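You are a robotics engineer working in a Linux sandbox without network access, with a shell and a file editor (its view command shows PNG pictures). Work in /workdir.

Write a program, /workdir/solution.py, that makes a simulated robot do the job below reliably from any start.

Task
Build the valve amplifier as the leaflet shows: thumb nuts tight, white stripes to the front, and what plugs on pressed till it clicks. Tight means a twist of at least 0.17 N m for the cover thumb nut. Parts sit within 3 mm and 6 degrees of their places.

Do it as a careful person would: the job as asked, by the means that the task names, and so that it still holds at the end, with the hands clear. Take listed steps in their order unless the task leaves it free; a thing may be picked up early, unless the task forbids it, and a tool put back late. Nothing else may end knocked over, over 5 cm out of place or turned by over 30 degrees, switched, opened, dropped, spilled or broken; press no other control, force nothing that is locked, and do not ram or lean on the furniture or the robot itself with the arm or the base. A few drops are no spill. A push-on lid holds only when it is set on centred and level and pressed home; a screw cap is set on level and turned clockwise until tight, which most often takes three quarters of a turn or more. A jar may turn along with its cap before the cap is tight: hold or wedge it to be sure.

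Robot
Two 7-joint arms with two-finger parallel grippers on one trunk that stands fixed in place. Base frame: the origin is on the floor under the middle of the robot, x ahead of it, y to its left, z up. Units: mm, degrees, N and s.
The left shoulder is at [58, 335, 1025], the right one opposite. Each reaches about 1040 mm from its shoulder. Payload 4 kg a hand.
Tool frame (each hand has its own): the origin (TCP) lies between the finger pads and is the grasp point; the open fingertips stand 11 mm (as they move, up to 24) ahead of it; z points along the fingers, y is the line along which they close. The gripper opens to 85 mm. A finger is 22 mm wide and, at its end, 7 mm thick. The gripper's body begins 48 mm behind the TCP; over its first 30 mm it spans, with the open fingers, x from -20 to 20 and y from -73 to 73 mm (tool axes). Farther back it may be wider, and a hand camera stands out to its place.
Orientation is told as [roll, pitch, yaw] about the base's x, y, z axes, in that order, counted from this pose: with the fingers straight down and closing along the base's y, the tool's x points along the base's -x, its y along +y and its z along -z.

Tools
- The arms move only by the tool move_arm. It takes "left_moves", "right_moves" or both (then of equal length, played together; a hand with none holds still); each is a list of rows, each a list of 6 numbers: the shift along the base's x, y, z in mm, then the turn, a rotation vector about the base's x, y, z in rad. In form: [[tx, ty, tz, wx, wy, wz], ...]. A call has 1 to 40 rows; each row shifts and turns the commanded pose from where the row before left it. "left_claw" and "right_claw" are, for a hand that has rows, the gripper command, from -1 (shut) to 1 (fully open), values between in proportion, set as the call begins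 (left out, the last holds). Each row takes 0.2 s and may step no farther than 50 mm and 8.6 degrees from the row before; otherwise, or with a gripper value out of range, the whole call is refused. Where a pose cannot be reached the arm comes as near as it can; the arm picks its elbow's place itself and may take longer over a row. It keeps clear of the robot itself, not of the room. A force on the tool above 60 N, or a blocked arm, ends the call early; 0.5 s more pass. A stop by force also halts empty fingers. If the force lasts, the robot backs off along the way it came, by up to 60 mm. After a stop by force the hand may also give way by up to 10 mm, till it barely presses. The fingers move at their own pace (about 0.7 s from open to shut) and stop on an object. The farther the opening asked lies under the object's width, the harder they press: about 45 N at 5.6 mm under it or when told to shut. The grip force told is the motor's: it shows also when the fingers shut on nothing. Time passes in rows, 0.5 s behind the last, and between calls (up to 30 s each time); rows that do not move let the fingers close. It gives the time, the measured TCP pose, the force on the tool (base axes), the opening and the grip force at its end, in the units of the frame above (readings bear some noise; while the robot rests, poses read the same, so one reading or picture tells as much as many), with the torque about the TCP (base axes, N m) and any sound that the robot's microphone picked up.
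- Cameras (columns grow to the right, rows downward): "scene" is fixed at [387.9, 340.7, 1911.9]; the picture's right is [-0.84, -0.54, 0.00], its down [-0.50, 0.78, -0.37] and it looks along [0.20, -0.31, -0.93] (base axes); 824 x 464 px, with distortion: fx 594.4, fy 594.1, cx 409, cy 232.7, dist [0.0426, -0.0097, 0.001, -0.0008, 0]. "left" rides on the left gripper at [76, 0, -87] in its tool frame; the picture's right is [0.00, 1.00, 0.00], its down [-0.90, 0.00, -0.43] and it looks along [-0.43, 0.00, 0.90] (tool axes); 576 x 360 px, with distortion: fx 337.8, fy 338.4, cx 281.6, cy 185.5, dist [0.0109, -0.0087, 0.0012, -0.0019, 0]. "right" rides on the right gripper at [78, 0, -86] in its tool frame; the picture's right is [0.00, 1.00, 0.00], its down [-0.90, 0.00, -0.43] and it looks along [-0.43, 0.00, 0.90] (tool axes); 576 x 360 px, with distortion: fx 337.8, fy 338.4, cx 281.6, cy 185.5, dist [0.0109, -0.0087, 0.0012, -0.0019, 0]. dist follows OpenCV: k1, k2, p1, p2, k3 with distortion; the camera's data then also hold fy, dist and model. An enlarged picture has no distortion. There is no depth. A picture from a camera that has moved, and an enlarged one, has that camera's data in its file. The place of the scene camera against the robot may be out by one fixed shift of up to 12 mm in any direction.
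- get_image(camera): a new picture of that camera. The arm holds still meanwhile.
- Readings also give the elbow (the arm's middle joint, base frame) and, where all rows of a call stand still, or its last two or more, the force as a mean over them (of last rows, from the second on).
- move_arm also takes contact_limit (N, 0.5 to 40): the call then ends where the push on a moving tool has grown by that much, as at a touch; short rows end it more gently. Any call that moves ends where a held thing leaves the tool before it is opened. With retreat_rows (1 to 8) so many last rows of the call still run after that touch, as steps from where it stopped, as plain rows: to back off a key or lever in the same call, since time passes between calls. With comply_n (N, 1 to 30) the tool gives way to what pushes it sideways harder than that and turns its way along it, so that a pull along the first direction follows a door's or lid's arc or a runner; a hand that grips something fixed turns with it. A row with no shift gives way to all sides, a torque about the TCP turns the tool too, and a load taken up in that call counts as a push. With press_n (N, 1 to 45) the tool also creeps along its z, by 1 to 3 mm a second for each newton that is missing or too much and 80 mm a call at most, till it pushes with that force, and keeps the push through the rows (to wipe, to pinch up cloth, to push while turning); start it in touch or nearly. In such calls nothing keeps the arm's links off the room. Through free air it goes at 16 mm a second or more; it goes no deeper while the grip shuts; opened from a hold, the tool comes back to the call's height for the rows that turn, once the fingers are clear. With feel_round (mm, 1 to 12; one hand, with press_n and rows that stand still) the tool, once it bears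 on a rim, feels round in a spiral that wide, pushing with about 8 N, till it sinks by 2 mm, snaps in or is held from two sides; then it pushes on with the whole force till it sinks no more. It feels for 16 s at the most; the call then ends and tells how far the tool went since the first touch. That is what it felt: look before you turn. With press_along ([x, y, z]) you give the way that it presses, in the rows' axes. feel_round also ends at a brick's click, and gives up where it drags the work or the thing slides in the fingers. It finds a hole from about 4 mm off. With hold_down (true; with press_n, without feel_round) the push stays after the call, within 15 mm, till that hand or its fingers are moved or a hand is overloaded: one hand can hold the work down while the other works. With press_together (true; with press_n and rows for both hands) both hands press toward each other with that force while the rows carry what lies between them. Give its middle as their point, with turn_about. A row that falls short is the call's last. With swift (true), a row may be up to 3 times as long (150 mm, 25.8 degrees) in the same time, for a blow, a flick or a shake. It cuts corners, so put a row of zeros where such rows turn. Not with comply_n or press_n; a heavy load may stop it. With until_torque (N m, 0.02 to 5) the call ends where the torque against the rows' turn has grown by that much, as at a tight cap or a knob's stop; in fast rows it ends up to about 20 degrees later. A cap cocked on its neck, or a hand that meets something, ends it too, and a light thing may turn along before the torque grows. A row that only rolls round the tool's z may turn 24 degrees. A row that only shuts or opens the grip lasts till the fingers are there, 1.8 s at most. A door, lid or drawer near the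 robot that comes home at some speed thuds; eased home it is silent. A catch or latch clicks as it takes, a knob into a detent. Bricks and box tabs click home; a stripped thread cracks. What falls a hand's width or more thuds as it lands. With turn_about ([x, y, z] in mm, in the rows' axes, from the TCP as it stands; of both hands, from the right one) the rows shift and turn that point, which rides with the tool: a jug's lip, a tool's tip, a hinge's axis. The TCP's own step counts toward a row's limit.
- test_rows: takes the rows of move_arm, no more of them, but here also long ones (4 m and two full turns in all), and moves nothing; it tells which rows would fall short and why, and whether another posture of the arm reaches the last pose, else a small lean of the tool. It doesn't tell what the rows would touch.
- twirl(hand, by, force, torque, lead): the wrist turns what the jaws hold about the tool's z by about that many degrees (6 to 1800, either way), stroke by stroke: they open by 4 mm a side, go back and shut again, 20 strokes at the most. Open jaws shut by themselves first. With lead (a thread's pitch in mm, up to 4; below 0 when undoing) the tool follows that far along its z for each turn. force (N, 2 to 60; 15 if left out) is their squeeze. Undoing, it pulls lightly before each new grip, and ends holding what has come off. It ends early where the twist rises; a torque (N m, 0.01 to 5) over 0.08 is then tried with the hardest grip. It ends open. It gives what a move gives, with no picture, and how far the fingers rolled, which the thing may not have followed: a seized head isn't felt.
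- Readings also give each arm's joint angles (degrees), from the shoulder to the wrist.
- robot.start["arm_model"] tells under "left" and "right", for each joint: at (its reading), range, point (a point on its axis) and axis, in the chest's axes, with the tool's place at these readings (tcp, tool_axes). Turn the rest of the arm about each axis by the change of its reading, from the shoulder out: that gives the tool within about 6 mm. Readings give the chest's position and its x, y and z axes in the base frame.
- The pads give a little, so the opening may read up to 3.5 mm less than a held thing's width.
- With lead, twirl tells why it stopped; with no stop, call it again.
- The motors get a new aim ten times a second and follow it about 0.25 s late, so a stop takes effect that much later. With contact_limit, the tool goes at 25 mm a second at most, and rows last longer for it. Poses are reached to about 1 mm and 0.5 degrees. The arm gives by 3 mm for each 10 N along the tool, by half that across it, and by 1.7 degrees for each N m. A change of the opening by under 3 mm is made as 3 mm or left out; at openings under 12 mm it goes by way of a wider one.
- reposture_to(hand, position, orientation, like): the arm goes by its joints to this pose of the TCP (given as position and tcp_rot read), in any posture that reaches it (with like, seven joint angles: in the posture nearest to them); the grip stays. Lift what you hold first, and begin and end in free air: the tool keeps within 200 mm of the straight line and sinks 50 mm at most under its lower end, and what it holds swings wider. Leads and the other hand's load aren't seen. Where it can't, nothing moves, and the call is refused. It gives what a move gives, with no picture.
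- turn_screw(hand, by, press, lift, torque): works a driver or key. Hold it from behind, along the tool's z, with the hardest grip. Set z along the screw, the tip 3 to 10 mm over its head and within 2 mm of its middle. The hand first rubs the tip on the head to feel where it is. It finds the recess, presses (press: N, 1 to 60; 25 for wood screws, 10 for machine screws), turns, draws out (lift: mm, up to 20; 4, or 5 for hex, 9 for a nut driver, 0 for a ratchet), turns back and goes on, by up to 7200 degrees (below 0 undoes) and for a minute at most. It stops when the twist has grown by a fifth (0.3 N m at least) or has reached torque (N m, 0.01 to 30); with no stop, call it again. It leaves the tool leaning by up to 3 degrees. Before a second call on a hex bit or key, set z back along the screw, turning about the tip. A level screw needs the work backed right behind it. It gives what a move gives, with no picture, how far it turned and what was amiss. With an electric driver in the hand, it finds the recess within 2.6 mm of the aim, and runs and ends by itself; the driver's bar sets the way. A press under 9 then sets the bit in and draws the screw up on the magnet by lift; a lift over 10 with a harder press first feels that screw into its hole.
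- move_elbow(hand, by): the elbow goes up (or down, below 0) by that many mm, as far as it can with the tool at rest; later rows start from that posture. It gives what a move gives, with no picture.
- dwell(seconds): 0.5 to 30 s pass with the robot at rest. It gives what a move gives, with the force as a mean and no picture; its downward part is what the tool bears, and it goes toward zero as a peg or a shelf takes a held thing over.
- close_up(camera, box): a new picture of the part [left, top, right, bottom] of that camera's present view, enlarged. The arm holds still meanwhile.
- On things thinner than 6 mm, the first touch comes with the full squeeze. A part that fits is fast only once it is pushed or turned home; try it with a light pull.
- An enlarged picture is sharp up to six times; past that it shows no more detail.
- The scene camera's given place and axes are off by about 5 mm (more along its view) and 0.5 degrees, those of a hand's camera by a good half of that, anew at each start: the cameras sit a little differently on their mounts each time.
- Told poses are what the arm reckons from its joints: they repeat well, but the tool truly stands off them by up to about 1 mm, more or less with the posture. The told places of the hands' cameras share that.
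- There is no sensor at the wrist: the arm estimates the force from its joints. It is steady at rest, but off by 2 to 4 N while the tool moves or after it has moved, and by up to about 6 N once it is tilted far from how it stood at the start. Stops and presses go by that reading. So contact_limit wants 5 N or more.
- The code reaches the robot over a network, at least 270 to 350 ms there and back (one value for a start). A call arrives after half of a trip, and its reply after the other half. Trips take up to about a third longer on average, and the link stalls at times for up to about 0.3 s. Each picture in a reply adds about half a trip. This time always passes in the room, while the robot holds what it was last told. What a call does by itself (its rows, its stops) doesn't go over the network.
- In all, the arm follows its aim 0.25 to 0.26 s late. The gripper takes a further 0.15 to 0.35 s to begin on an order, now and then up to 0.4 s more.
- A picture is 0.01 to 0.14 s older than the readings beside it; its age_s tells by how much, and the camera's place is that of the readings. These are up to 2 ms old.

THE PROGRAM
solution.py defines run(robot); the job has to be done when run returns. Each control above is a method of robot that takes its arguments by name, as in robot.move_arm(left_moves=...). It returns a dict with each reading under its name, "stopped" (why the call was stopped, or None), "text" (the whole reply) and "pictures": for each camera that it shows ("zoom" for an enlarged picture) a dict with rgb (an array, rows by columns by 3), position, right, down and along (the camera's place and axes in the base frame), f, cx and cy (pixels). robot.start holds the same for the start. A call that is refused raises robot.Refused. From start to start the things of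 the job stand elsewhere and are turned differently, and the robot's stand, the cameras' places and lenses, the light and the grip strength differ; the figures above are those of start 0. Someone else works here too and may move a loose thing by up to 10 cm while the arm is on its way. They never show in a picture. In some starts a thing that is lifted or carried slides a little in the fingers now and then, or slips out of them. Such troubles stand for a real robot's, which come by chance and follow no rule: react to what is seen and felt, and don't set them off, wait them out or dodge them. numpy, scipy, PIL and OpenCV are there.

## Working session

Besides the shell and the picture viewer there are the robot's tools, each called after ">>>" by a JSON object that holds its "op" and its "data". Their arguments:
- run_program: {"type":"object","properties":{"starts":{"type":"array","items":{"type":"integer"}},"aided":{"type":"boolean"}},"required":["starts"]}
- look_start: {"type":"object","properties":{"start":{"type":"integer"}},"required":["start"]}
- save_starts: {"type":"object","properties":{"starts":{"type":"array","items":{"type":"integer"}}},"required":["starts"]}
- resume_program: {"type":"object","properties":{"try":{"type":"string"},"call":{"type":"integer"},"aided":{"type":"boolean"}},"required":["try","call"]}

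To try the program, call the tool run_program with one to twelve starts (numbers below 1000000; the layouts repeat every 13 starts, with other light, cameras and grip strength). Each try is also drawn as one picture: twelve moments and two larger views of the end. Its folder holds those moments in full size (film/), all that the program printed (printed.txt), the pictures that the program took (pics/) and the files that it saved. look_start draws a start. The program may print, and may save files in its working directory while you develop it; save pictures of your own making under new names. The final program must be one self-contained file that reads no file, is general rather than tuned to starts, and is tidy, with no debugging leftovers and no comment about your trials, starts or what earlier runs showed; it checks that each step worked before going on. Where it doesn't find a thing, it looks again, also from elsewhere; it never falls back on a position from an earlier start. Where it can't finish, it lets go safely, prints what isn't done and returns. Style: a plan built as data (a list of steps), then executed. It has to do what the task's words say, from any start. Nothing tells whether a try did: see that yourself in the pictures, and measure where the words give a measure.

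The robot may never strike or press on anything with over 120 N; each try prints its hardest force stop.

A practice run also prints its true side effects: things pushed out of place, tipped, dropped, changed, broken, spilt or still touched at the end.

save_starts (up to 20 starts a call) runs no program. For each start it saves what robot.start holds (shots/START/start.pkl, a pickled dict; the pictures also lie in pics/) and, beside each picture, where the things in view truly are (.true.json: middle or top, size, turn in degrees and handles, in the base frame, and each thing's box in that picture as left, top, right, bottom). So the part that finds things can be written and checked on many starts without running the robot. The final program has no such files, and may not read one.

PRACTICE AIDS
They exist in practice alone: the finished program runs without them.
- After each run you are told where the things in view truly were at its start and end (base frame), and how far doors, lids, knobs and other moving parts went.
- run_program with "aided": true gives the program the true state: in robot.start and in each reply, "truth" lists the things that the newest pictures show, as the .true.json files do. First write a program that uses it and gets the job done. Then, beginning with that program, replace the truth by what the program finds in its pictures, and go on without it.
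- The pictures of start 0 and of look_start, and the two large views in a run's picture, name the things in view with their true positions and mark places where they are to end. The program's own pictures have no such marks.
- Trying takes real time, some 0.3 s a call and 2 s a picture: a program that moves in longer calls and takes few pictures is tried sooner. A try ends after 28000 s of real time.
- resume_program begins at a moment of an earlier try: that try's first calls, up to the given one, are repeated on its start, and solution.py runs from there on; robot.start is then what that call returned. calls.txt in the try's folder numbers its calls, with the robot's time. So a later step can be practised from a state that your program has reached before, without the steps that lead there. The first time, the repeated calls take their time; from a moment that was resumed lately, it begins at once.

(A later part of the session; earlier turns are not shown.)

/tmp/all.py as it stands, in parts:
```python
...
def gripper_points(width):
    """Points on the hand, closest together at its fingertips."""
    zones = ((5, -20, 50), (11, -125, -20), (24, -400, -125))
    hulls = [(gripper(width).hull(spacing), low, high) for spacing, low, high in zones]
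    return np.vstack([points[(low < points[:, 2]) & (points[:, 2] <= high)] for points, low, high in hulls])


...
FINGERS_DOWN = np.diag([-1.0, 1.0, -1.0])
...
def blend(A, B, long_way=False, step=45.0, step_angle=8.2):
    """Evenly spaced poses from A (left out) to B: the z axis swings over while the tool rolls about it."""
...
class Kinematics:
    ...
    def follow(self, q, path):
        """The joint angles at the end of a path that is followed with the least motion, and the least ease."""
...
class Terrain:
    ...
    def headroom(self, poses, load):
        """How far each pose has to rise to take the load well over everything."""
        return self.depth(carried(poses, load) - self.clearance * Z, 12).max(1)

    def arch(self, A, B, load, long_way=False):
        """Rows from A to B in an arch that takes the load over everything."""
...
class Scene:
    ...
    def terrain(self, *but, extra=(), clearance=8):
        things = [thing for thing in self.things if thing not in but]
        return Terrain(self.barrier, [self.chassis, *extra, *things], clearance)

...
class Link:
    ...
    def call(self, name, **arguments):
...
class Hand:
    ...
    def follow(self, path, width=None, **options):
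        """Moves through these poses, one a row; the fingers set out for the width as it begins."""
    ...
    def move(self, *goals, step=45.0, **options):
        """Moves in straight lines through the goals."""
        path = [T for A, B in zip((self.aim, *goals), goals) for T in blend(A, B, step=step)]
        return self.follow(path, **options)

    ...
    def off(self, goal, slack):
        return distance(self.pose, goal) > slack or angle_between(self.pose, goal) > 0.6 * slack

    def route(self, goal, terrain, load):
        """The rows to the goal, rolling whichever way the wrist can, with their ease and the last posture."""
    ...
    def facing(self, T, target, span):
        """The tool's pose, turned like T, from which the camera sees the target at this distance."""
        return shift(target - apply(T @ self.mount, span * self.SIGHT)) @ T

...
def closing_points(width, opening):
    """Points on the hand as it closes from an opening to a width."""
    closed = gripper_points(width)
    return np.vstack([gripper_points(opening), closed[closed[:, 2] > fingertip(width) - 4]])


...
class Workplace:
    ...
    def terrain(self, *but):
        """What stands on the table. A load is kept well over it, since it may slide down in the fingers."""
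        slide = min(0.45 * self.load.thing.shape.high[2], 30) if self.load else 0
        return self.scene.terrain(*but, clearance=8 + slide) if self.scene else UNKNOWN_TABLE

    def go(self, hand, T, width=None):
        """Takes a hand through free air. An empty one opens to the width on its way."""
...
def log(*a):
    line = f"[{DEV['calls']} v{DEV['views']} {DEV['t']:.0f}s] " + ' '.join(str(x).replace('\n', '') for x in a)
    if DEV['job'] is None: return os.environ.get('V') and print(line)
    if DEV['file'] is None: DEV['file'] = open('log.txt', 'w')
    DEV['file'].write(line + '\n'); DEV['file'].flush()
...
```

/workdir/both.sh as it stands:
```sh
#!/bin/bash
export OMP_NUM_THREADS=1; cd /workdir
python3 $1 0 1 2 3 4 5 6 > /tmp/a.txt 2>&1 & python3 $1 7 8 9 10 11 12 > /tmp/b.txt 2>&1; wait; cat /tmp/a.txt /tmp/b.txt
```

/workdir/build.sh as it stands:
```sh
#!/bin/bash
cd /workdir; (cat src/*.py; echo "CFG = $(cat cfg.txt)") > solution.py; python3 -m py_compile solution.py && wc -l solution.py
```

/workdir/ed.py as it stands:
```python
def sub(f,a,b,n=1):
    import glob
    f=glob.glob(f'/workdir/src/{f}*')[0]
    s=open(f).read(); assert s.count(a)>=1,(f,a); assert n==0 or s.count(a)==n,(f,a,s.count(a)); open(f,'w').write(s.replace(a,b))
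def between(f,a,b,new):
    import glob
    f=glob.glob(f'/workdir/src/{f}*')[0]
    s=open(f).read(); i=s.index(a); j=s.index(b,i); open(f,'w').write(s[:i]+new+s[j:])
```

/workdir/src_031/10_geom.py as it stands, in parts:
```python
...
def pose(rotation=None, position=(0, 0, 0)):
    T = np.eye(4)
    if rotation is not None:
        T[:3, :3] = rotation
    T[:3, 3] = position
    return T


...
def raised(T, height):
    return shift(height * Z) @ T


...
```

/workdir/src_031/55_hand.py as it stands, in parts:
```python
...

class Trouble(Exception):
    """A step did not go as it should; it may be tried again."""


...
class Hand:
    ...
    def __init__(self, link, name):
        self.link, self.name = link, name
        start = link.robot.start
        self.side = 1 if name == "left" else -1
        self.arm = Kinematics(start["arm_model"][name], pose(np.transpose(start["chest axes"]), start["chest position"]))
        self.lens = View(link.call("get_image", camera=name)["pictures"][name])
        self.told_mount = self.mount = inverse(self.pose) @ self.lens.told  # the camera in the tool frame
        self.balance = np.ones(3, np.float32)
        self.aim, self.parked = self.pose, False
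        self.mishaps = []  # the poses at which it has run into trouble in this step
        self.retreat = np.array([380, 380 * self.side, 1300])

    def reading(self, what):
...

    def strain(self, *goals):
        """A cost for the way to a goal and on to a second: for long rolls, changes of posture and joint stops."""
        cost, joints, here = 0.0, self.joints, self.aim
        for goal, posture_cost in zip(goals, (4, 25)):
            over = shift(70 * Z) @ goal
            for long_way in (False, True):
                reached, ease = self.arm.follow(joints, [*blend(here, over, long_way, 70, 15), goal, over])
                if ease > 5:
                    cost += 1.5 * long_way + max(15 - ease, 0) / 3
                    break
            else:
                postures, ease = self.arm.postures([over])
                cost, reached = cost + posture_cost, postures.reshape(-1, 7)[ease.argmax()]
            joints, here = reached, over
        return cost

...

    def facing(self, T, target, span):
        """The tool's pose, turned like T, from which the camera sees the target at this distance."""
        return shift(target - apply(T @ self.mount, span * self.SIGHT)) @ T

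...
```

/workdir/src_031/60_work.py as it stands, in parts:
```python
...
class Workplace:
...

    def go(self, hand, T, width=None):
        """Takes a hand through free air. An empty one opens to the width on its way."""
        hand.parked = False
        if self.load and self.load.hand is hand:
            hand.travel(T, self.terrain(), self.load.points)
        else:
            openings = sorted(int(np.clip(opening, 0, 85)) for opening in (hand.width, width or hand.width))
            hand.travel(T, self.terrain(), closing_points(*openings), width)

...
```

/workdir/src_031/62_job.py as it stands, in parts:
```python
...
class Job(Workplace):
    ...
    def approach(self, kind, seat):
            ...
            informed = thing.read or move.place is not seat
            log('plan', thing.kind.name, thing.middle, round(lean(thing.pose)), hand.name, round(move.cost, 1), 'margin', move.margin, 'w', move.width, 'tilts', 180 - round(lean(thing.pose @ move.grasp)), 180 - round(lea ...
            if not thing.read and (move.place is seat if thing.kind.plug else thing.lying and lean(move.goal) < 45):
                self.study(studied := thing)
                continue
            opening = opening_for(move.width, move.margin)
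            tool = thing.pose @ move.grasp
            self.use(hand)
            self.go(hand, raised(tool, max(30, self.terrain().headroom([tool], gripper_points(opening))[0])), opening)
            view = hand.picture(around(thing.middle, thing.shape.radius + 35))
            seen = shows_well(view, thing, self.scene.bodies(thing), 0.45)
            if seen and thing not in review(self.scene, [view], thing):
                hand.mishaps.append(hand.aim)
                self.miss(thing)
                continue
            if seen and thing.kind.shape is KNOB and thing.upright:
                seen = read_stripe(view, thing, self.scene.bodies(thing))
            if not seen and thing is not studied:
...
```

```bash
cd /workdir && cat > t88.py <<'E'
import re,glob,sys
import numpy as np
for f in sorted(glob.glob('runs/02[1-7]*/log.txt')+glob.glob('runs/031*/log.txt')):
    last={}; pend={}; lastline=None
    for line in open(f):
        m=re.match(r'\[(\d+) .* mv ([lr]) .* at \[([^]]*)\].* w ([0-9.]+) q \[([^]]*)\]',line)
        if not m:
            if 'call reposture' in line: h=line.split("'hand': '")[1][0]; pend[h]=1
            if 'refused' in line and lastline: print(f[5:17],'REFUSED',lastline); lastline=None
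            continue
        q=np.array(m[5].split(),int); h=m[2]; p=np.array(m[3].split(),float).round().astype(int)
        if pend.pop(h,0): print(f[5:17],m[1],h,'w',m[4],last.get(h),'->',q, 'FLIP' if h in last and last[h][5]*q[5]<0 else '')
        last[h]=q; lastline=(m[1],h,p,q)
E
python3 t88.py | cut -c1-170 | uniq -w 22 -c | head -5;  python3 t88.py | cut -c1-150 | grep -v "start172 REF"
```

```text
      1 021_start145 235 r w 34.0 [-50   2 -36 102 -20  67  67] -> [-65  78 -73 129 148  47 -83] 
      1 021_start145 353 l w 60.4 [ 66 -16  61 113  28  30 -18] -> [  54   65  104  134 -113   78   90] 
      1 021_start147 4 l w 39.9 None -> [-39  25 -84  85  37  80 136] 
      1 021_start147 REFUSED ('50', 'r', array([ 454, -320, 1092]), array([ -21,    0,   -8,  104,  -22,   63, -156]))
      1 021_start147 54 r w 56.1 [ -21   -1   -7  100  -21   66 -157] -> [-30  62 -70 109  89  59 101] 
021_start145 235 r w 34.0 [-50   2 -36 102 -20  67  67] -> [-65  78 -73 129 148  47 -83] 
021_start145 353 l w 60.4 [ 66 -16  61 113  28  30 -18] -> [  54   65  104  134 -113   78   90] 
021_start147 4 l w 39.9 None -> [-39  25 -84  85  37  80 136] 
021_start147 REFUSED ('50', 'r', array([ 454, -320, 1092]), array([ -21,    0,   -8,  104,  -22,   63, -156]))
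021_start147 54 r w 56.1 [ -21   -1   -7  100  -21   66 -157] -> [-30  62 -70 109  89  59 101] 
021_start147 284 r w 34.5 [-61   3 -49 102 -19  67  69] -> [-28  66 -45 109 -22 -54  50] FLIP
021_start147 464 l w 60.3 [-57   3 -42 102 -32  70  24] -> [ 97  68 105 132 -92  45  17] 
021_start147 673 l w 36.3 [   0    2   10  100   -2   77 -110] -> [  2  46  12 122  59 -52 -18] FLIP
021_start147 702 l w 60.3 [ -5   3  16 105 125 -86 107] -> [  94   56  104  109  -50   60 -106] FLIP
021_start149 489 l w 60.5 [122   8 143 112 -36  34  43] -> [  54   65  104  134 -113   79   91] 
021_start149 637 r w 60.5 [ 90  11 123 115 101 -61 -82] -> [  83   51    9   67   49   61 -102] FLIP
022_start151 167 r w 59.9 [  54  -30   74  101  -14   73 -106] -> [ 15  55 -13  34   4 100 -23] 
022_start153 REFUSED ('271', 'r', array([ 304, -400, 1082]), array([109, -35,  79,  99,  28, 109, -19]))
024_start152 259 l w 0.0 [ 85  -1 142 100 -43  94 -70] -> [ 175  -71   96   44   62   90 -133] 
024_start152 262 l w 0.0 [ 113  -54   58  101   37   95 -146] -> [  14   63  -13   32   -2   80 -111] 
025_start152 246 l w 0.0 [ 44 -15  83 101 -31  81 -86] -> [  32   66   63   36  -70   92 -100] 
025_start152 260 l w 0.0 [ 70   0 127 100 -42  94 -71] -> [  35   61   55   49  -60   81 -113] 
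026_start152 225 l w 46.4 [-44   4 -37  99   2  77  96] -> [  28   60   71  129 -118   65  -68] 
027_start150 392 l w 60.5 [ 55 -12  56 112  15  28  -6] -> [  53   66  103  135 -114   79   91] 
027_start150 576 l w 60.5 [128   7 145 111  -2  34 -47] -> [-116   37 -107   98   -4   71 -116] 
027_start164 199 l w 33.9 [  60  -38   68  100   -3   71 -119] -> [  66   75   -9   47   80   62 -112] 
027_start164 261 r w 29.9 [-46   1   8 100 -44  92 -72] -> [  66   62  -11   77   85   66 -132] 
027_start164 287 l w 29.9 [-118   32 -102   97  -10   72 -109] -> [ 67  62  -8  84 -88 -60  40] FLIP
027_start164 291 l w 29.9 [  63  -17   59  116 -136  -15  148] -> [-116   37 -107   98   -4   71 -116] FLIP
027_start164 313 r w 33.9 [-29   1  26 100 -44  93 -72] -> [  68   72  -13   57   85   68 -122] 
027_start164 438 r w 33.6 [-31   1  24 100 -44  93 -72] -> [  54   69  -35   78  110   74 -130] 
027_start164 469 r w 33.6 [ -77   10  -80  100   26   72 -100] -> [-25  58   1  94 124 -75 -26] FLIP
027_start164 476 r w 21.5 [  5   1  18 102 162 -73 -71] -> [ 53  53  63  98 -52  64 -67] FLIP
027_start164 541 r w 33.6 [103 -36  73 101  26  91 117] -> [-10  48 -49  93  41  58 -30] 
027_start164 1110 r w 40.0 [ -67   53 -114   98   16   86   59] -> [-116   37 -106   98   -4   71 -116] 
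027_start166 282 r w 60.5 [ 87 -33  62 114  65  45 -49] -> [-116   37 -106   98   -4   71 -116] 
027_start166 299 l w 29.5 [116 -62  52 101  34  91  31] -> [ 30  62  24  33 -47  71  61] 
027_start167 290 r w 60.1 [ -80   47 -111  107    9   39   39] -> [ 60  48 -24  72  70  56 -49] 
027_start167 481 l w 60.5 [115  10 135 112 -12  31 -39] -> [-116   37 -106   98   -4   71 -116] 
027_start167 530 r w 60.5 [153   5 170 112 -27  30  35] -> [-116   37 -107   98   -4   71 -116] 
027_start168 274 l w 34.6 [ 17  -1  72 101 -43  93 -73] -> [ 66  62  -2  81 -91 -55  44] FLIP
027_start168 324 l w 60.1 [ -34   -2  -26  105 -169  -51   59] -> [-116   37 -107   98   -4   71 -116] FLIP
027_start168 329 l w 46.8 [-116   37 -107   98   -4   71 -116] -> [  30   66   79  137 -124   65   98] 
031_start169 479 l w 60.9 [ 93 -40  61 112  58  51 -16] -> [-116   37 -107   98   -4   71 -116] 
031_start170 441 l w 52.4 [143 -64  57 127  83 117 175] -> [  4  36  27  91 -40  64 -66] 
031_start171 261 r w 33.6 [-87  19 -93 102   5  63  41] -> [ -49   58  -34  131 -158   47 -148] 
031_start171 REFUSED ('268', 'r', array([ 574, -340, 1184]), array([-103,   19, -108,  112, -164,  -15, -177]))
031_start171 REFUSED ('271', 'r', array([ 574, -340, 1184]), array([-103,   19, -108,  113, -164,  -14, -176]))
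031_start171 REFUSED ('274', 'r', array([ 575, -339, 1184]), array([-103,   19, -108,  113, -164,  -14, -176]))
031_start171 REFUSED ('277', 'r', array([ 574, -339, 1184]), array([-103,   19, -108,  113, -164,  -14, -176]))
031_start171 282 r w 17.6 [-103   19 -108  113 -164  -14 -176] -> [ -63   60  -41  130 -156   40 -141] FLIP
031_start171 304 l w 34.4 [  5   0  60 100 -43  93 -72] -> [  65   72  -10   55   84   62 -118] 
031_start171 REFUSED ('638', 'l', array([ 316,  334, 1084]), array([118, -56,  60,  98,  28, 109,  86]))
031_start171 REFUSED ('663', 'l', array([ 393,  302, 1084]), array([ 98,  -2, 112, 102, -18,  79, -82]))
031_start171 REFUSED ('690', 'l', array([ 364,  303, 1083]), array([ 98,  -8, 106, 101, -11,  84, -70]))
031_start171 717 l w 26.0 [114 -51  64  98  25 107  96] -> [ 41  55  21  46 -34  69  53] 
031_start171 REFUSED ('768', 'r', array([ 423, -379, 1074]), array([114, -54,  56, 103,  53, 101, 128]))
031_start171 801 r w 25.6 [110 -47  63 101  42 101 102] -> [ 18  58 -29  48  25  78 125] 
031_start172 4 l w 40.3 None -> [-40  25 -85  85  37  80 136] 
031_start172 281 r w 40.3 [-64   5 -50 102 -36  74  55] -> [ -16   63  -53  114  139   61 -123] 
031_start172 418 l w 29.1 [ 97 -29  71 105  46  81 104] -> [ 22  56  -9  42  22  69 134] 
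031_start172 461 r w 59.9 [ 91 -38  62 113  60  46 -16] -> [-116   37 -107   98   -4   71 -116] 
031_start173 4 l w 40.3 None -> [-39  26 -84  85  37  80 136] 
031_start173 263 r w 34.3 [-83  23 -91 100  -5  70  73] -> [-26  63 -40 108 -18 -48  45] FLIP
031_start173 521 r w 41.6 [ -40    0  -33  103 -168  -61  122] -> [ -4  61 -26  49  14  70  65] FLIP
031_start174 615 r w 25.7 [115 -52  59 101  45 106 172] -> [ 18  58 -30  50  25  78 -11] 
031_start177 210 l w 34.5 [  60  -38   68  100   -4   71 -118] -> [  66   75   -9   47   80   62 -113] 
031_start177 378 r w 59.5 [  55  -31   74  100  -13   73 -107] -> [ 10  65 -49  24  29 104  -3] 
```

```bash
cd /workdir && cat ed.py && python3 - <<'E'
from ed import *
between('55', '    def strain(self, *goals):', '    def facing(self', '''    def passage(self, joints, start, goal):
        """A cost for the way to a goal in one posture, for long rolls and joint stops; and the joints over the goal."""
        over = raised(goal, 70)
        for long_way in (False, True):
            reached, ease = self.arm.follow(joints, [*blend(start, over, long_way, 70, 15), goal, over])
            if ease > 5:
                return 1.5 * long_way + max(15 - ease, 0) / 3, reached
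        return np.inf, None

    def fresh_postures(self, goal, then=None):
        """Some postures at a goal, the best first, each with a cost for taking it and for going on to a second goal."""
        options = []
        for postures, eases in zip(*(found[:, 0] for found in self.arm.postures([goal]))):
            for joints, ease in ((postures[k], eases[k]) for k in eases.argsort()[[-1, -4]] if eases[k] > 1):
                onward = 0 if then is None else min(self.passage(joints, goal, then)[0], LOADED_CHANGE_COST)
                options.append((3 + 2 * (joints[5] * self.joints[5] < 0) + max(25 - ease, 0) / 4 + onward, joints))
        return sorted(options, key=lambda option: option[0])

    def strain(self, goal, then=None):
        """A cost for the way to a goal and on to a second, with the changes of posture that it takes."""
        cost, joints = self.passage(self.joints, self.aim, goal)
        if then is not None and cost < np.inf:
            cost += min(self.passage(joints, raised(goal, 70), then)[0], LOADED_CHANGE_COST)
        fresh = self.fresh_postures(raised(goal, 70), then) if cost > 8 else []
        return min(cost, fresh[0][0] if fresh else 2 * LOADED_CHANGE_COST)

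    def stranded(self, joints, goal, then):
        """Whether the arm could not go on from a goal in this posture, but could in another."""
        return (then is not None and self.passage(joints, goal, then)[0] == np.inf
                and any(cost < LOADED_CHANGE_COST for cost, _ in self.fresh_postures(goal, then)))

    def travel(self, goal, terrain, load, width=None, then=None):
        """Goes through free air, by way of a change of posture if the goal asks for one, or a goal after it."""
        for slack, further in ((3.5, then), (7, None)):
            path, ease, joints = self.route(goal, terrain, load)
            if ease < 1 or self.stranded(joints, goal, then):
                self.change_posture(goal, terrain, load, then)
                path = terrain.arch(self.aim, goal, load)
            stopped = self.follow(path, width)["stopped"]
            if stopped:
                raise Trouble(f"the {self.name} hand did not get through: {stopped}")
            if not self.off(goal, slack) and not self.stranded(self.joints, goal, further):
                return
            self.aim = self.pose
        raise Trouble(f"the {self.name} hand fell short")

    def change_posture(self, goal, terrain, load, then):
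        """Draws back, and takes the best posture for the goal that the arm finds a way to."""
        if not self.fresh_postures(goal):
            raise Trouble(f"a pose is out of the {self.name} hand's reach")
        before, after = (pose(T[:3, :3], np.array([x, 380 * self.side, z]) + 230 * T[:3, 2])
                         for T, x, z in ((self.aim, 380, 1300), (goal, 470, 1330)))
        if self.aim[0, 3] > 520 or self.aim[2, 3] < 1000:
            self.follow(terrain.arch(self.aim, before, load))
        rotation = Rotation.from_matrix(after[:3, :3] @ FINGERS_DOWN).as_euler("xyz", degrees=True)
        likes = [np.clip(self.arm.follow(joints, terrain.arch(goal, after, load))[0], *self.arm.limits.T).tolist()
                 for _, joints in self.fresh_postures(goal, then)]
        for like in [{"like": like} for like in 2 * likes] + [{}]:
            with contextlib.suppress(Trouble):
                self.link.call("reposture_to", hand=self.name, position=after[:3, 3].tolist(),
                               orientation=rotation.tolist(), **like)
                self.aim = self.pose
                return
        raise Trouble(f"the {self.name} arm found no way to another posture")

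''')
sub('55', "        self.retreat = np.array([380, 380 * self.side, 1300])\n", "")
sub('55', '''class Trouble(Exception):''', '''LOADED_CHANGE_COST = 25.0  # of a change of posture with something in the hand


class Trouble(Exception):''')
sub('60', '''    def go(self, hand, T, width=None):
        """Takes a hand through free air. An empty one opens to the width on its way."""''', '''    def go(self, hand, T, width=None, then=None):
        """Takes a hand through free air. An empty one opens to the width on its way, and gets ready for a further pose."""''')
sub('60', "closing_points(*openings), width)", "closing_points(*openings), width, then)")
sub('62', '''            self.go(hand, raised(tool, max(30, self.terrain().headroom([tool], gripper_points(opening))[0])), opening)
''', '''            over = raised(tool, max(30, self.terrain().headroom([tool], gripper_points(opening))[0]))
            self.venture = hand, [tool, move.goal @ move.grasp]
            self.go(hand, over, opening, then=move.goal @ move.grasp)
''')
E
head -20 src/10_geom.py; grep -n "retreat" src/*
```

```text
def sub(f,a,b,n=1):
    import glob
    f=glob.glob(f'/workdir/src/{f}*')[0]
    s=open(f).read(); assert s.count(a)>=1,(f,a); assert n==0 or s.count(a)==n,(f,a,s.count(a)); open(f,'w').write(s.replace(a,b))
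def between(f,a,b,new):
    import glob
    f=glob.glob(f'/workdir/src/{f}*')[0]
    s=open(f).read(); i=s.index(a); j=s.index(b,i); open(f,'w').write(s[:i]+new+s[j:])
import functools
import heapq
import itertools
import re
from dataclasses import dataclass

import cv2
import numpy as np
from scipy import ndimage
from scipy.spatial.transform import Rotation

# ---------------------------------------------------------------------------
# Poses: 4 x 4 matrices, in mm and degrees
# ---------------------------------------------------------------------------

X, Y, Z = np.eye(3)


def unit(v):
    v = np.asarray(v, float)
```

```bash
cd /workdir && python3 - <<'E'
from ed import *
sub('10', "import functools\n", "import contextlib\nimport functools\n")
sub('62', "            self.venture = hand, [tool, move.goal @ move.grasp]\n", "")
sub('60', '''        hand.parked = False
        if self.load and''', '''        hand.parked = False
        hand.mishaps.append(T)  # unless it gets there
        if self.load and''')
sub('60', '''closing_points(*openings), width, then)
''', '''closing_points(*openings), width, then)
        hand.mishaps.pop()
''')
E
./build.sh && time ./both.sh t30.py | cut -c1-420
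```

```text
2742 solution.py
{'cover': 512, 'thumb nut': 313, 'fuse carrier': 613, 'capacitor': 636, 'rectifier': 674, 'power valve': 612, 'driver valve': 366, 'knob': 543} 5.137957811355591
0 32 fus>[ 688. -321.]L:r31(15/0 m5) fus:r20(38/52 m9)
1 37 fus>[ 592. -395.]L:r31(15/0 m5) fus:r20(60/30 m9) kno>[ 696. -282.]:r37(43/52 m3)
2 40 fus:r26(38/52 m9) CLEAR cap>[736. 196.]:l30(28/60 m3)
3 30 fus:r23(38/52 m9) cap>[574. 385.]:r27(27/60 m9)
4 30 fus:r19(60/30 m9) kno>[ 586. -368.]:r19(24/30 m9) kno:r19(10/10 m3)
5 43 fus>[ 592. -309.]L:r25(9/0 m9) fus:r19(60/30 m9) cap>[608. 400.]L:l40(16/15 m3) cap>[574. 335.]:l25(30/60 m9)
6 77 fus:r21(60/30 m9) CLEAR cap>[735. 264.]:l31(32/60 m3) CLEAR cap>[654. 194.]:l33(35/52 m5) pow>[612. 389.]L:l34(14/15 m5) pow>[575. 265.]:l20(30/60 m9)
{'cover': 512, 'thumb nut': 313, 'fuse carrier': 613, 'capacitor': 636, 'rectifier': 674, 'power valve': 612, 'driver valve': 366, 'knob': 543} 5.185810804367065
7 42 fus:r20(37/52 m9) cap>[576. 334.]:l40(32/60 m5) cap>[576. 334.]:l30(28/60 m9) kno>[ 586. -368.]:r22(30/60 m9)
8 45 fus>[ 753. -276.]L:r26(0/0 m9) fus:r19(60/30 m9) cap>[733. 244.]:l39(33/60 m2) kno>[ 582. -216.]:r31(58/30 m9)
9 47 fus>[ 612. -491.]L:r45(15/0 m2) CLEAR cap>[612. 398.]L:l44(14/15 m2) cap>[654. 196.]:l22(38/52 m9) cap>[734. 196.]:l31(30/60 m9)
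10 46 fus>[ 586. -381.]L:r31(0/0 m5) fus:r19(60/30 m9) cap>[575. 334.]:l31(33/60 m5) cap>[635. 120.]L:l35(15/0 m9) cap>[575. 334.]:r23(30/60 m5)
11 33 fus:r24(59/38 m9) cap>[576. 334.]:l28(33/60 m9) kno:r11(0/0 m3)
12 47 fus>[ 586. -337.]L:r25(0/0 m9) cap>[574. 384.]:l41(37/52 m9) pow>[575. 315.]:l35(29/60 m5)
real	4m53.344s
user	8m16.581s
sys	0m49.369s
```

```bash
cd /workdir && cat t81.py | head -40; grep -hE "check capacitor" runs/027*/log.txt runs/031*/log.txt | cut -c1-140 | head -50
```

```text
import re,glob,collections
by=collections.defaultdict(list)
for d in sorted(glob.glob('runs/02[2-7]_start*')):
    try: L=open(d+'/log.txt').read().splitlines()
    except: continue
    lev=None
    for l in L:
        m=re.search(r'\] plan (\D+?) \[.*tilts (\d+) (\d+)',l)
        if m: kind,tilt=m.group(1),int(m.group(3))
        m=re.search(r"call move_arm \{'press_n': (28|37|45)",l)
        if m: lev=int(m.group(1))
        m=re.search(r"check (\D+) True \S+ \d+ \[.*\] (\S+) (\S+)$",l)
        if m and m.group(1) not in('cover','thumb nut','fuse carrier'): by[m.group(1),lev].append(f"{m.group(3)}@{tilt}")
for k in sorted(by): print(k,' '.join(by[k]))
[363 v82 803s] check capacitor False 0.81 181 [-0.4 -0.2  2.1] 0.6 -0.0
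[365 v83 806s] check capacitor True 0.93 177 [ 0.2 -0.3  2. ] 0.7 -0.1
[450 v116 952s] check capacitor False 0.99 109 [ 0.  -0.2  1.5] 0.1 0.0
[452 v117 955s] check capacitor True 0.92 181 [ 0.  -0.2  1.6] 0.6 -0.9
[335 v68 725s] check capacitor True 0.93 210 [-0.1 -0.1  1.6] 0.8 1.8
[387 v89 828s] check capacitor False 0.99 109 [ 0.1 -0.3  1.5] 0.1 -0.0
[389 v90 831s] check capacitor True 0.9 176 [ 0.1 -0.5  2.3] 0.6 0.2
[576 v207 1938s] check capacitor False 0.92 181 [-0.1  0.   1.7] 0.6 0.0
[578 v208 1941s] check capacitor True 0.88 145 [-0.1 -0.4  2.4] 0.7 0.9
[626 v227 2031s] check capacitor False 0.92 152 [-0.4 -0.1  2.4] 0.5 0.0
[628 v228 2034s] check capacitor True 0.94 153 [-0.  -0.4  2.2] 0.4 0.2
[364 v75 806s] check capacitor False 0.83 117 [-0.3 -0.4  1.2] 0.4 -0.0
[366 v76 810s] check capacitor True 0.94 180 [ 0.1 -0.2  1.9] 0.8 1.3
[442 v103 943s] check capacitor False 0.99 109 [ 0.2 -0.1  1.6] 0.1 -0.0
[444 v104 946s] check capacitor True 0.95 179 [-0.  -0.   1.7] 0.7 -0.3
[313 v69 688s] check capacitor False 1.0 110 [-0.2 -0.2  1.6] 0.1 -0.0
[315 v70 690s] check capacitor True 0.91 186 [-0.  -0.4  1.7] 0.6 0.3
[381 v93 819s] check capacitor False 0.83 113 [0.1 0.3 1.4] 0.7 -0.1
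[383 v94 821s] check capacitor True 0.94 181 [-0.1 -0.4  2.1] 0.6 1.3
[319 v68 710s] check capacitor True 0.91 212 [0.  0.  1.1] 0.8 -1.2
[366 v85 806s] check capacitor False 1.0 109 [ 0.1 -0.   1.5] 0.1 -0.0
[368 v86 809s] check capacitor True 0.96 184 [-0.  -0.1  2.2] 0.9 -1.6
[319 v60 735s] check capacitor False 0.82 184 [-0.7 -0.3  2. ] 0.6 -0.0
[321 v61 738s] check capacitor True 0.93 183 [-0.  -0.3  2. ] 0.7 -0.0
[458 v117 995s] check capacitor True 0.87 196 [-0.3 -0.6  2.4] 0.6 2.5
[277 v61 601s] check capacitor False 0.89 208 [-0.   0.3  0.8] 0.8 -0.0
[279 v62 604s] check capacitor True 0.95 183 [ 0.  -0.2  1.7] 0.9 0.6
[308 v75 647s] check capacitor True 0.92 215 [-0.1 -0.2  1.6] 0.8 -2.0
[335 v69 747s] check capacitor False 0.97 127 [-0.2 -0.4  0.7] 0.6 0.1
[337 v70 750s] check capacitor True 0.93 195 [0.1 0.  1.7] 0.7 -1.0
[388 v90 835s] check capacitor False 0.98 108 [0.1 0.  0.6] 0.0 0.0
[390 v91 838s] check capacitor True 0.93 184 [ 0.1 -0.3  2.4] 1.0 7.0
[392 v92 840s] check capacitor True 0.95 186 [ 0.1 -0.2  1.4] 1.0 7.7
[355 v68 806s] check capacitor True 0.9 207 [ 0.2 -0.6  2.1] 0.6 -0.8
[439 v95 1011s] check capacitor False 1.0 110 [ 0.1 -0.4  2.3] 0.4 -0.0
[441 v96 1014s] check capacitor True 0.92 182 [ 0.1 -0.7  2.6] 0.4 -0.0
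[431 v107 946s] check capacitor True 0.95 221 [ 0.1 -0.3  2.2] 0.9 3.4
[488 v127 1069s] check capacitor True 0.92 226 [-0.2 -0.5  2.2] 0.9 0.6
[312 v65 697s] check capacitor True 0.9 216 [-0.3  0.2  1.3] 1.0 0.7
[344 v79 747s] check capacitor True 0.83 207 [-0.3 -0.3  1.7] 1.1 1.2
[324 v63 700s] check capacitor True 0.91 211 [-0.2 -0.2  1.7] 0.8 -1.1
[391 v87 823s] check capacitor False 0.87 219 [-0.9 -0.6  2.1] 1.0 0.0
[393 v88 827s] check capacitor True 0.96 194 [ 0.  -0.3  2.4] 1.0 -3.0
[259 v64 597s] check capacitor False 0.96 145 [-0.1  0.   1.1] 0.6 0.0
[261 v65 602s] check capacitor True 0.97 158 [-0.1 -0.4  2.5] 0.5 0.7
[301 v80 675s] check capacitor False 0.99 148 [-0.2 -0.   1.7] 0.3 0.0
[303 v81 679s] check capacitor True 0.98 160 [-0.1 -0.4  2.5] 0.5 -0.4
```

```bash
cd /workdir && awk -F'[][ ]' '$2>=338 && $2<=393' runs/031_start170/log.txt | grep -vE "review False|chassis 0" | cut -c1-200; for k in capacitor rectifier power driver; do echo $k; grep -hE "check $k.* True" runs/027*/log.txt runs/031*/log.txt | sed -E 's/.*True [0-9.]+ [0-9]+ \[ *([^]]*)\] ([0-9.]+) (.*)/\1 \2 \3/' | awk '{z+=$3; t+=$5; tt+=$5*$5; n++} END {print n, z/n, t/n, sqrt(tt/n)}'; done
```

```text
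[338 v70 755s]     mv l 3 {'_claw': -0.04} at [620.9  53.4 880.1] err [-0.6  1.  -0. ] 0.3 F [-0.5  1.5  0.1] Mz 0.1 w 41.6 q [ 70  56  47  81   8  45 -85] 
[339 v71 755s] review True capacitor 92 [651.2  75.2 828.8] [ 0.  -0.8  3.3] 0.74 116 4.5 4.4
[340 v71 756s]     mv l 1 {} at [619.5  52.9 880.7] err [-0.2  0.6  0.6] 0.5 F [-0.8  3.4 -1.3] Mz -0.29 w 41.6 q [ 74  57  50  84   9  40 -88] 
[341 v71 759s]     mv l 4 {'limit': 9} at [619.3  52.4 846.4] err [-0.4  0.1  0.1] 0.4 F [-0.2  3.7 -0.2] Mz -0.04 w 41.6 q [ 74  61  50  85   8  37 -90] 
[342 v72 759s] at grasp 0.81 196 3.9 [ 0.5 -0.1 -1.1  1.  -1.3  0.5] hand off [ 1.8 -0.4 -1.8]
[343 v72 760s]     mv l 1 {'limit': 9} at [619.2  52.4 844.3] err [-0.9  0.7  0.2] 0.1 F [-0.5  2.5 -0.1] Mz 0.03 w 41.6 q [ 73  61  49  85   8  37 -90] 
[344 v72 763s]     mv l 1 {'_claw': -1.0} at [619.2  52.3 844. ] err [-0.9  0.6 -0.1] 0.5 F [-0.6  3.   0.4] Mz -0.11 w 29.9 q [ 74  61  50  85   8  37 -91] 
[345 v72 764s]     mv l 2 {} at [620.   52.9 866.5] err [-0.1  1.2  0.4] 0.5 F [-1.1  2.7  0.1] Mz -0.27 w 29.9 q [ 74  59  50  85   9  39 -89] 
[346 v72 768s]     mv l 15 {} at [579.2 348.9 894.5] err [0.  0.2 1.4] 0.5 F [-3.7  1.5  1.2] Mz 0.43 w 29.9 q [-17  56  11  64 -43  96 -39] 
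[347 v73 768s] holder 0.6 58 [ 0.9  4.1 -0. ]
[348 v74 768s] witness 0.88 68 [-2.4  1.4 -1.2]
[348 v74 768s] held 2 0.59 293 6.37 [[-0.7 -0.1  2.3] [ 0.4 -1.4  0. ]] 0.58 291 6.43 [[ 2.2 -0.1  0.8] [ 0.3 -9.7  0.2]]
[348 v74 768s] line up [-0.5 -4.5 53.6] 0.5 4.65
[349 v74 772s]     mv l 5 {'limit': 9} at [579.8 353.6 855.5] err [-0.1  0.7  0.3] 0.1 F [-3.4 -0.2  1.1] Mz 0.49 w 29.9 q [-18  60  11  64 -43  94 -37] 
[350 v75 772s] holder 0.55 61 [ 0.6 -0.2 -0.1]
[351 v76 772s] witness 0.85 53 [-3.   1.8 -1.5]
[351 v76 772s] held 2 0.62 269 6.06 [[-0.5 -0.1  1.9] [ 0.3 -1.5  0. ]] 0.56 234 5.48 [[-5.9 -0.2  0.1] [-0.   7.8  0. ]]
[351 v76 772s] line up [ 0.2  0.2 16.5] 0.5 0.41
[352 v76 775s]     mv l 2 {'limit': 9} at [579.8 353.6 855.4] err [-0.8  0.6  0.4] 0.1 F [-3.8 -0.1  0.8] Mz 0.48 w 29.9 q [-18  60  11  63 -43  94 -37] 
[353 v76 778s]     mv l 10 {'limit': 7} at [579.9 353.9 837.9] err [-0.7  0.9  2.9] 0.1 F [-3.   0.3  7.3] Mz 0.38 w 29.9 q [-18  62  11  63 -43  93 -36] 
[353 v76 778s] lowered -1.1
[354 v76 780s]     mv l 1 {'_claw': 0.06} at [579.8 354.1 837.8] err [-0.8  1.1  2.8] 0.2 F [-2.1  1.1  1.3] Mz 0.36 w 45.5 q [-18  62  11  63 -43  93 -36] 
[355 v76 781s]     mv l 2 {} at [579.6 354.1 874. ] err [-1.   1.1  0.4] 0.4 F [-2.   0.6  0.8] Mz -0.03 w 45.5 q [-18  59  11  62 -42  96 -38] 
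[355 v76 781s] plan capacitor [576.6 337.6 801.3] 0 left 4.1 margin 9.0 w 31 tilts 30 30 to [760.7 -73.8 823.1] 0 True
[356 v76 787s]     mv l 11 {'_claw': 0.41} at [485.2 294.  972.1] err [-1.5  0.4 -0. ] 0.3 F [ 0.1  2.7 -1.5] Mz -0.18 w 60.5 q [  81   19   78  123   -4   28 -129] 
[357 v77 787s] review True capacitor 0 [576.6 337.6 801.3] [-2.2 -2.8  0.1] 0.78 185 4.8 3.6
[357 v77 787s] stripe 0 0.07 -0.54 -0.0
[358 v77 790s]     mv l 7 {'_claw': 0.41} at [548.5 402.3 985.1] err [-0.4  0.7 -1. ] 0.3 F [-2.  -0.3 -1. ] Mz 0.13 w 60.5 q [ -5  28  26  86 -34  74 -46] 
[359 v78 790s] review True capacitor 0 [574.5 334.8 801.4] [ 1.1  1.4 -0.1] 0.8 190 4.6 4.1
[359 v78 790s] stripe 0 0.08 -0.54 -0.0
[360 v78 794s]     mv l 10 {'_claw': 0.41} at [534.7 191.4 930.8] err [-0.9 -0.2  0.3] 0.3 F [-0.1  1.2 -1.7] Mz 0.13 w 60.5 q [  64   51   41   82   18   72 -102] 
[361 v79 794s] review True capacitor 0 [575.6 336.2 801.3] [-0.8 -3.4 -0.1] 0.82 182 4.4 3.9
[361 v79 794s] stripe 116 0.4 -0.32 0.0
[362 v80 794s] other rectifier [731.  331.8 817.6] [ 2.2 -0.7 -0. ] 0.71 104
[362 v80 794s] stripe 177 0.64 0.18 -0.0
[363 v81 794s] other driver valve [573.7 194.3 800.6] [ 1.  -1.5  0.1] 0.66 49
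[363 v81 794s] plan capacitor [574.8 332.8 801.1] 0 left 4.3 margin 9.0 w 30 tilts 30 30 to [760.7 -73.8 823.1] 0 True
[364 v81 800s]     mv l 4 {'_claw': 0.08} at [572.  326.1 874.6] err [-0.2  0.6 -0.4] 0.3 F [ 0.2  1.1 -1. ] Mz -0.01 w 46.4 q [ 40  41  36  97  10  45 -89] 
[365 v82 800s] review True capacitor 0 [574.8 332.8 801.1] [0.4 1.8 0.1] 0.84 83 5.0 4.4
[366 v82 802s]     mv l 1 {} at [572.  327.2 875. ] err [-0.5  0.1 -0.2] 0.2 F [0.2 1.3 0.1] Mz 0.0 w 46.4 q [ 40  41  36  97  10  44 -90] 
[367 v82 804s]     mv l 4 {'limit': 9} at [571.7 327.5 836.1] err [-0.8  0.4 -0.8] 0.2 F [-0.3  1.4 -1.2] Mz 0.27 w 46.4 q [ 40  45  36  99   9  39 -91] 
[368 v83 804s] at grasp 0.86 110 4.6 [ 0.2 -0.1 -0.5  0.  -0.  -0. ] hand off [-0.3 -0.4 -0.2]
[369 v83 806s]     mv l 1 {'_claw': -1.0} at [571.7 327.1 836.7] err [-0.5  0.3  0.3] 0.1 F [-0.3  1.2 -0.8] Mz 0.31 w 29.9 q [ 40  45  36  99   9  39 -91] 
[370 v83 808s]     mv l 2 {} at [571.4 327.7 859. ] err [-0.8  0.9  0.6] 0.1 F [ 0.7  0.7 -1.7] Mz -0.07 w 29.7 q [ 40  42  36  98  10  42 -90] 
[371 v83 812s]     mv l 18 {} at [755.  -67.5 936.2] err [0.2 0.4 0.2] 0.1 F [-2.7  1.2  0.8] Mz 0.21 w 29.7 q [ 22  56 -13  46   2  50  18] 
[373 v85 812s] witness 0.75 604 [-1.8  2.2  1.3]
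[373 v85 812s] held 2 0.76 231 4.73 [[ 0.3  0.1 -2.7] [ 0.1  0.6 -0. ]] 0.76 233 4.73 [[ 0.3  0.1 -2.7] [ 0.   0.6  0. ]]
[373 v85 812s] line up [-0.6 -0.6 53.6] 0.5 0.83
[374 v85 817s]     mv l 5 {'limit': 9} at [754.7 -67.7 897.8] err [-0.6  0.6 -0.9] 0.1 F [-2.6 -0.2 -0.3] Mz 0.41 w 29.7 q [ 22  58 -13  48   2  46  18] 
[375 v86 817s] chassis 1.0 33 [ 0.6  0.3  1.8  0.   0.  -0. ]
[376 v87 817s] witness 0.72 415 [-2.5  1.9 -0.4]
[376 v87 817s] held 2 0.83 230 4.68 [[ 0.  -0.  -0.1] [-0.1 -0.  -0. ]] 0.83 230 4.68 [[ 0.  -0.  -0.1] [-0.  -0.1 -0. ]]
[376 v87 817s] line up [-0.9 -0.8 13.6] 0.1 1.26
[377 v87 820s]     mv l 2 {'limit': 9} at [755.8 -67.  900.6] err [-0.1  1.  -0. ] 0.1 F [-2.6 -0.2 -1.2] Mz 0.34 w 29.7 q [ 22  58 -13  48   2  47  19] 
[378 v88 820s] chassis 1.0 33 [ 0.4  0.1 -0.   0.   0.  -0. ]
[379 v89 820s] witness 0.73 421 [-2.7  2.  -0.6]
[379 v89 820s] held 2 0.83 232 4.58 [[ 0.1  0.  -0.3] [ 0.  -0.1  0. ]] 0.83 233 4.58 [[ 0.1  0.  -0.3] [ 0.1 -0.1  0. ]]
[379 v89 820s] line up [ 0.  -0.1 16.1] 0.2 0.15
[380 v89 823s]     mv l 2 {'limit': 9} at [755.8 -67.1 900.5] err [-0.5  0.8 -0.1] 0.2 F [-2.8 -0.2 -1.2] Mz 0.36 w 29.7 q [ 22  58 -13  48   2  47  19] 
[381 v89 826s]     mv l 9 {'limit': 7} at [756.5 -66.9 886.6] err [0.2 1.  3.5] 0.2 F [-3.8  2.5  1.7] Mz 0.27 w 29.7 q [ 21  59 -13  49   2  45  19] 
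[381 v89 826s] lowered 2.0
[382 v89 827s]   call move_arm {'press_n': 28, 'press_along': [0, 0, -1], 'comply_n': 3} None [] [-7.4, 4.7, 18.0] 29.7 []
[382 v89 827s]     mv l 3 {'ess_n': 28, 'along': [0, 0, -1], 'ply_n': 3} at [756.8 -67.8 886. ] err [0.5 0.1 2.9] 1.2 F [-7.4  4.7 18. ] Mz 0.19 w 29.7 q [ 21  58 -13  51   2  43  19] 
[383 v89 829s]   call move_arm {'press_n': 37, 'press_along': [0, 0, -1], 'comply_n': 3} None ['heard: snap'] [-11.0, 7.4, 32.1] 29.7 []
[383 v89 829s]     mv l 3 {'ess_n': 37, 'along': [0, 0, -1], 'ply_n': 3} at [755.6 -66.9 884.9] err [-1.2  0.9 -1.1] 1.2 F [-11.    7.4  32.1] Mz 0.2 w 29.7 q [ 21  58 -14  53   2  40  20] 
[384 v89 830s]   call move_arm {'press_n': 6, 'press_along': [0, 0, -1]} None [] [-0.4, 0.5, 10.2] 29.7 []
[384 v89 830s]     mv l 3 {'ess_n': 6, 'along': [0, 0, -1]} at [755.7 -67.  885. ] err [ 0.1 -0.1  0.1] 0.5 F [-0.4  0.5 10.2] Mz 0.21 w 29.7 q [ 21  58 -13  52   2  41  19] 
[385 v89 832s]     mv l 1 {'_claw': 0.08} at [755.7 -66.9 884.8] err [ 0.   0.1 -0.2] 0.1 F [-1.8  1.3  0.3] Mz 0.24 w 46.4 q [ 21  58 -13  53   2  41  19] 
[386 v89 834s]     mv l 2 {} at [751.8 -65.3 909.5] err [ -3.9   1.7 -12.7] 1.6 F [-0.3  2.7 -0.5] Mz -0.17 w 46.4 q [ 22  56 -13  50   2  46  18] 
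[387 v89 835s]     mv l 1 {} at [756.4 -66.6 921.8] err [ 0.7  0.4 -0.4] 0.1 F [-1.1  1.  -1. ] Mz 0.08 w 46.4 q [ 21  56 -13  49   2  46  19] 
[388 v90 835s] stripe 0 -0.11 0.04 0.0
[388 v90 835s] check capacitor False 0.98 108 [0.1 0.  0.6] 0.0 0.0
[389 v90 838s]     mv l 8 {'_claw': 0.41} at [637.5 -70.1 946.5] err [-1.3  1.9 -0.3] 0.2 F [ 0.  -0.3 -0.1] Mz 0.21 w 60.5 q [ 75  48  49  86  -1  22 -48] 
[390 v91 838s] stripe 184 0.46 -0.07 -0.0
[390 v91 838s] check capacitor True 0.93 184 [ 0.1 -0.3  2.4] 1.0 7.0
[391 v91 840s]     mv l 3 {'_claw': 0.41} at [ 650.1 -116.3  948.4] err [ 0.2  0.7 -0.4] 0.1 F [-2.1  1.5 -0.7] Mz -0.09 w 60.5 q [ 70  63  49  48   0  63 -49] 
[392 v92 840s] stripe 158 0.4 0.24 -0.0
[392 v92 840s] check capacitor True 0.95 186 [ 0.1 -0.2  1.4] 1.0 7.7
[392 v92 840s] plan capacitor [761.  -73.7 846.4] 0 right 2.5 margin 9.0 w 30 tilts 20 20 to [761.  -73.6 822.9] 0 True
[393 v92 846s]     mv l 3 {'_claw': 0.41} at [608.1 -72.6 974.3] err [-1.9  0.1 -0.2] 0.2 F [-0.8  2.2  0.4] Mz -0.12 w 60.5 q [ 83  46  54  90   2  22 -53] 
capacitor
29 1.97241 0.62069 2.33238
rectifier
14 0.0928571 -0.171429 0.731925
power
62 0.196774 -0.127419 2.4381
driver
35 0.385714 -1.16286 3.67038
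```

```bash
cd /workdir && cat tr.py; python3 tr.py 031_start170 capacitor 76 78 79 82 83 85 89 90 91 | cut -c1-250; for k in power driver knob; do grep -E "check $k.* True" runs/027*/log.txt runs/031*/log.txt | awk '{t=$NF; if (t>2.5 || t<-2.5) print}' | cut -c1-150; done
```

```text
import sys,pickle,numpy as np
np.set_printoptions(precision=1,suppress=True,linewidth=200)
folder,name=sys.argv[1:3]
for n in sys.argv[3:]:
    d=pickle.load(open(f'runs/{folder}/v/{n}.pkl','rb'))
    print(n,'call',d['call'],'tool',d['tool'][:3,3],d['tool'][:3,2].round(2),[(t['centre'],t['yaw'],t['tilt']) for t in d['truth'] if name in t['name']])
76 call 351 tool [ 390.5 -419.2 1168.4] [ 0.5  0.5 -0.7] [([575.0, 337.0, 817.0], 26.0, 2), ([762.0, 32.0, 847.0], -91.0, 0)]
78 call 359 tool [549.2 402.1 985.6] [ 0.1 -0.3 -0.9] [([575.0, 336.0, 799.0], 26.0, 0), ([762.0, 32.0, 847.0], -91.0, 0)]
79 call 361 tool [535.1 190.8 930.6] [ 0.2  0.7 -0.7] [([575.0, 336.0, 799.0], 26.0, 0), ([762.0, 32.0, 847.0], -91.0, 0)]
82 call 365 tool [572.4 325.7 875.2] [ 0.2  0.5 -0.9] [([575.0, 336.0, 799.0], 26.0, 0), ([762.0, 32.0, 847.0], -91.0, 0)]
83 call 368 tool [572.2 326.8 836.4] [ 0.2  0.5 -0.9] [([575.0, 336.0, 799.0], 26.0, 0), ([762.0, 32.0, 847.0], -91.0, 0)]
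85 call 373 tool [ 390.5 -419.3 1168.3] [ 0.5  0.5 -0.7] [([760.0, -73.0, 898.0], -84.0, 0), ([762.0, 32.0, 847.0], -91.0, 0)]
89 call 379 tool [ 390.5 -419.2 1168.4] [ 0.5  0.5 -0.7] [([761.0, -72.0, 863.0], -84.0, 0), ([762.0, 32.0, 847.0], -91.0, 0)]
90 call 388 tool [757.2 -67.9 922.2] [ 0.4 -0.4 -0.9] [([762.0, -72.0, 847.0], -83.0, 0), ([762.0, 32.0, 847.0], -91.0, 0)]
91 call 390 tool [638.  -71.4 946.8] [ 0.7 -0.  -0.7] [([762.0, -72.0, 847.0], -83.0, 0), ([762.0, 32.0, 847.0], -91.0, 0)]
runs/027_start149/log.txt:[611 v177 1246s] check power valve True 0.64 71 [0.3 0.2 0.2] 0.3 -7.8
runs/027_start149/log.txt:[613 v178 1248s] check power valve True 0.7 78 [0.7 0.  0.1] 0.4 -9.4
runs/027_start166/log.txt:[457 v120 948s] check power valve True 0.82 91 [-0.3 -0.3 -0.4] 1.3 -3.2
runs/031_start170/log.txt:[514 v131 1098s] check power valve True 0.86 95 [0.1 0.5 0.8] 1.5 -5.5
runs/031_start170/log.txt:[516 v132 1100s] check power valve True 0.78 87 [0.1 0.1 0.1] 0.4 -5.5
runs/031_start172/log.txt:[617 v173 1280s] check power valve True 0.87 97 [ 0.2 -0.2  0.4] 0.6 7.3
runs/031_start172/log.txt:[619 v174 1283s] check power valve True 0.8 88 [0.4 0.  0.5] 0.6 6.9
runs/027_start164/log.txt:[797 v286 2406s] check driver valve True 0.93 82 [-0.1  0.1  1.1] 0.3 6.7
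runs/027_start164/log.txt:[799 v287 2408s] check driver valve True 0.86 80 [-0.   0.3 -0.1] 1.2 6.0
runs/031_start174/log.txt:[564 v149 1122s] check driver valve True 0.91 101 [ 0.4 -0.5  0.5] 0.7 2.7
runs/031_start177/log.txt:[458 v137 986s] check driver valve True 0.92 91 [-0.4 -0.4  0.8] 0.6 -10.4
runs/031_start177/log.txt:[462 v139 991s] check driver valve True 0.9 99 [-0.8 -0.2  0.7] 0.4 -10.0
runs/031_start177/log.txt:[498 v152 1060s] check driver valve True 0.85 77 [-0.2 -0.1  0.7] 0.5 -6.3
runs/031_start177/log.txt:[500 v153 1062s] check driver valve True 0.9 85 [-0.2 -0.3  0.9] 0.2 -6.0
runs/031_start177/log.txt:[552 v172 1156s] check driver valve True 0.93 83 [-0.1 -0.1  1.4] 0.3 -6.2
runs/031_start177/log.txt:[554 v173 1158s] check driver valve True 0.8 75 [ 0.1  0.2 -0.2] 0.3 -7.0
runs/027_start150/log.txt:[626 v174 1274s] check knob True 0.94 76 [0.  0.1 0.4] 0.1 -3.2
runs/027_start164/log.txt:[870 v311 2547s] check knob True 0.84 68 [-0.1  0.1 -0.3] 0.2 3.2
runs/027_start164/log.txt:[1037 v358 2828s] check knob True 0.9 52 [ 0.  -0.3 -0. ] 0.7 5.1
runs/027_start164/log.txt:[1041 v359 2844s] check knob True 0.95 77 [0.1 0.1 0.1] 0.2 6.0
runs/027_start166/log.txt:[608 v171 1205s] check knob True 0.97 78 [0.3 0.1 0.5] 0.2 -3.6
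```

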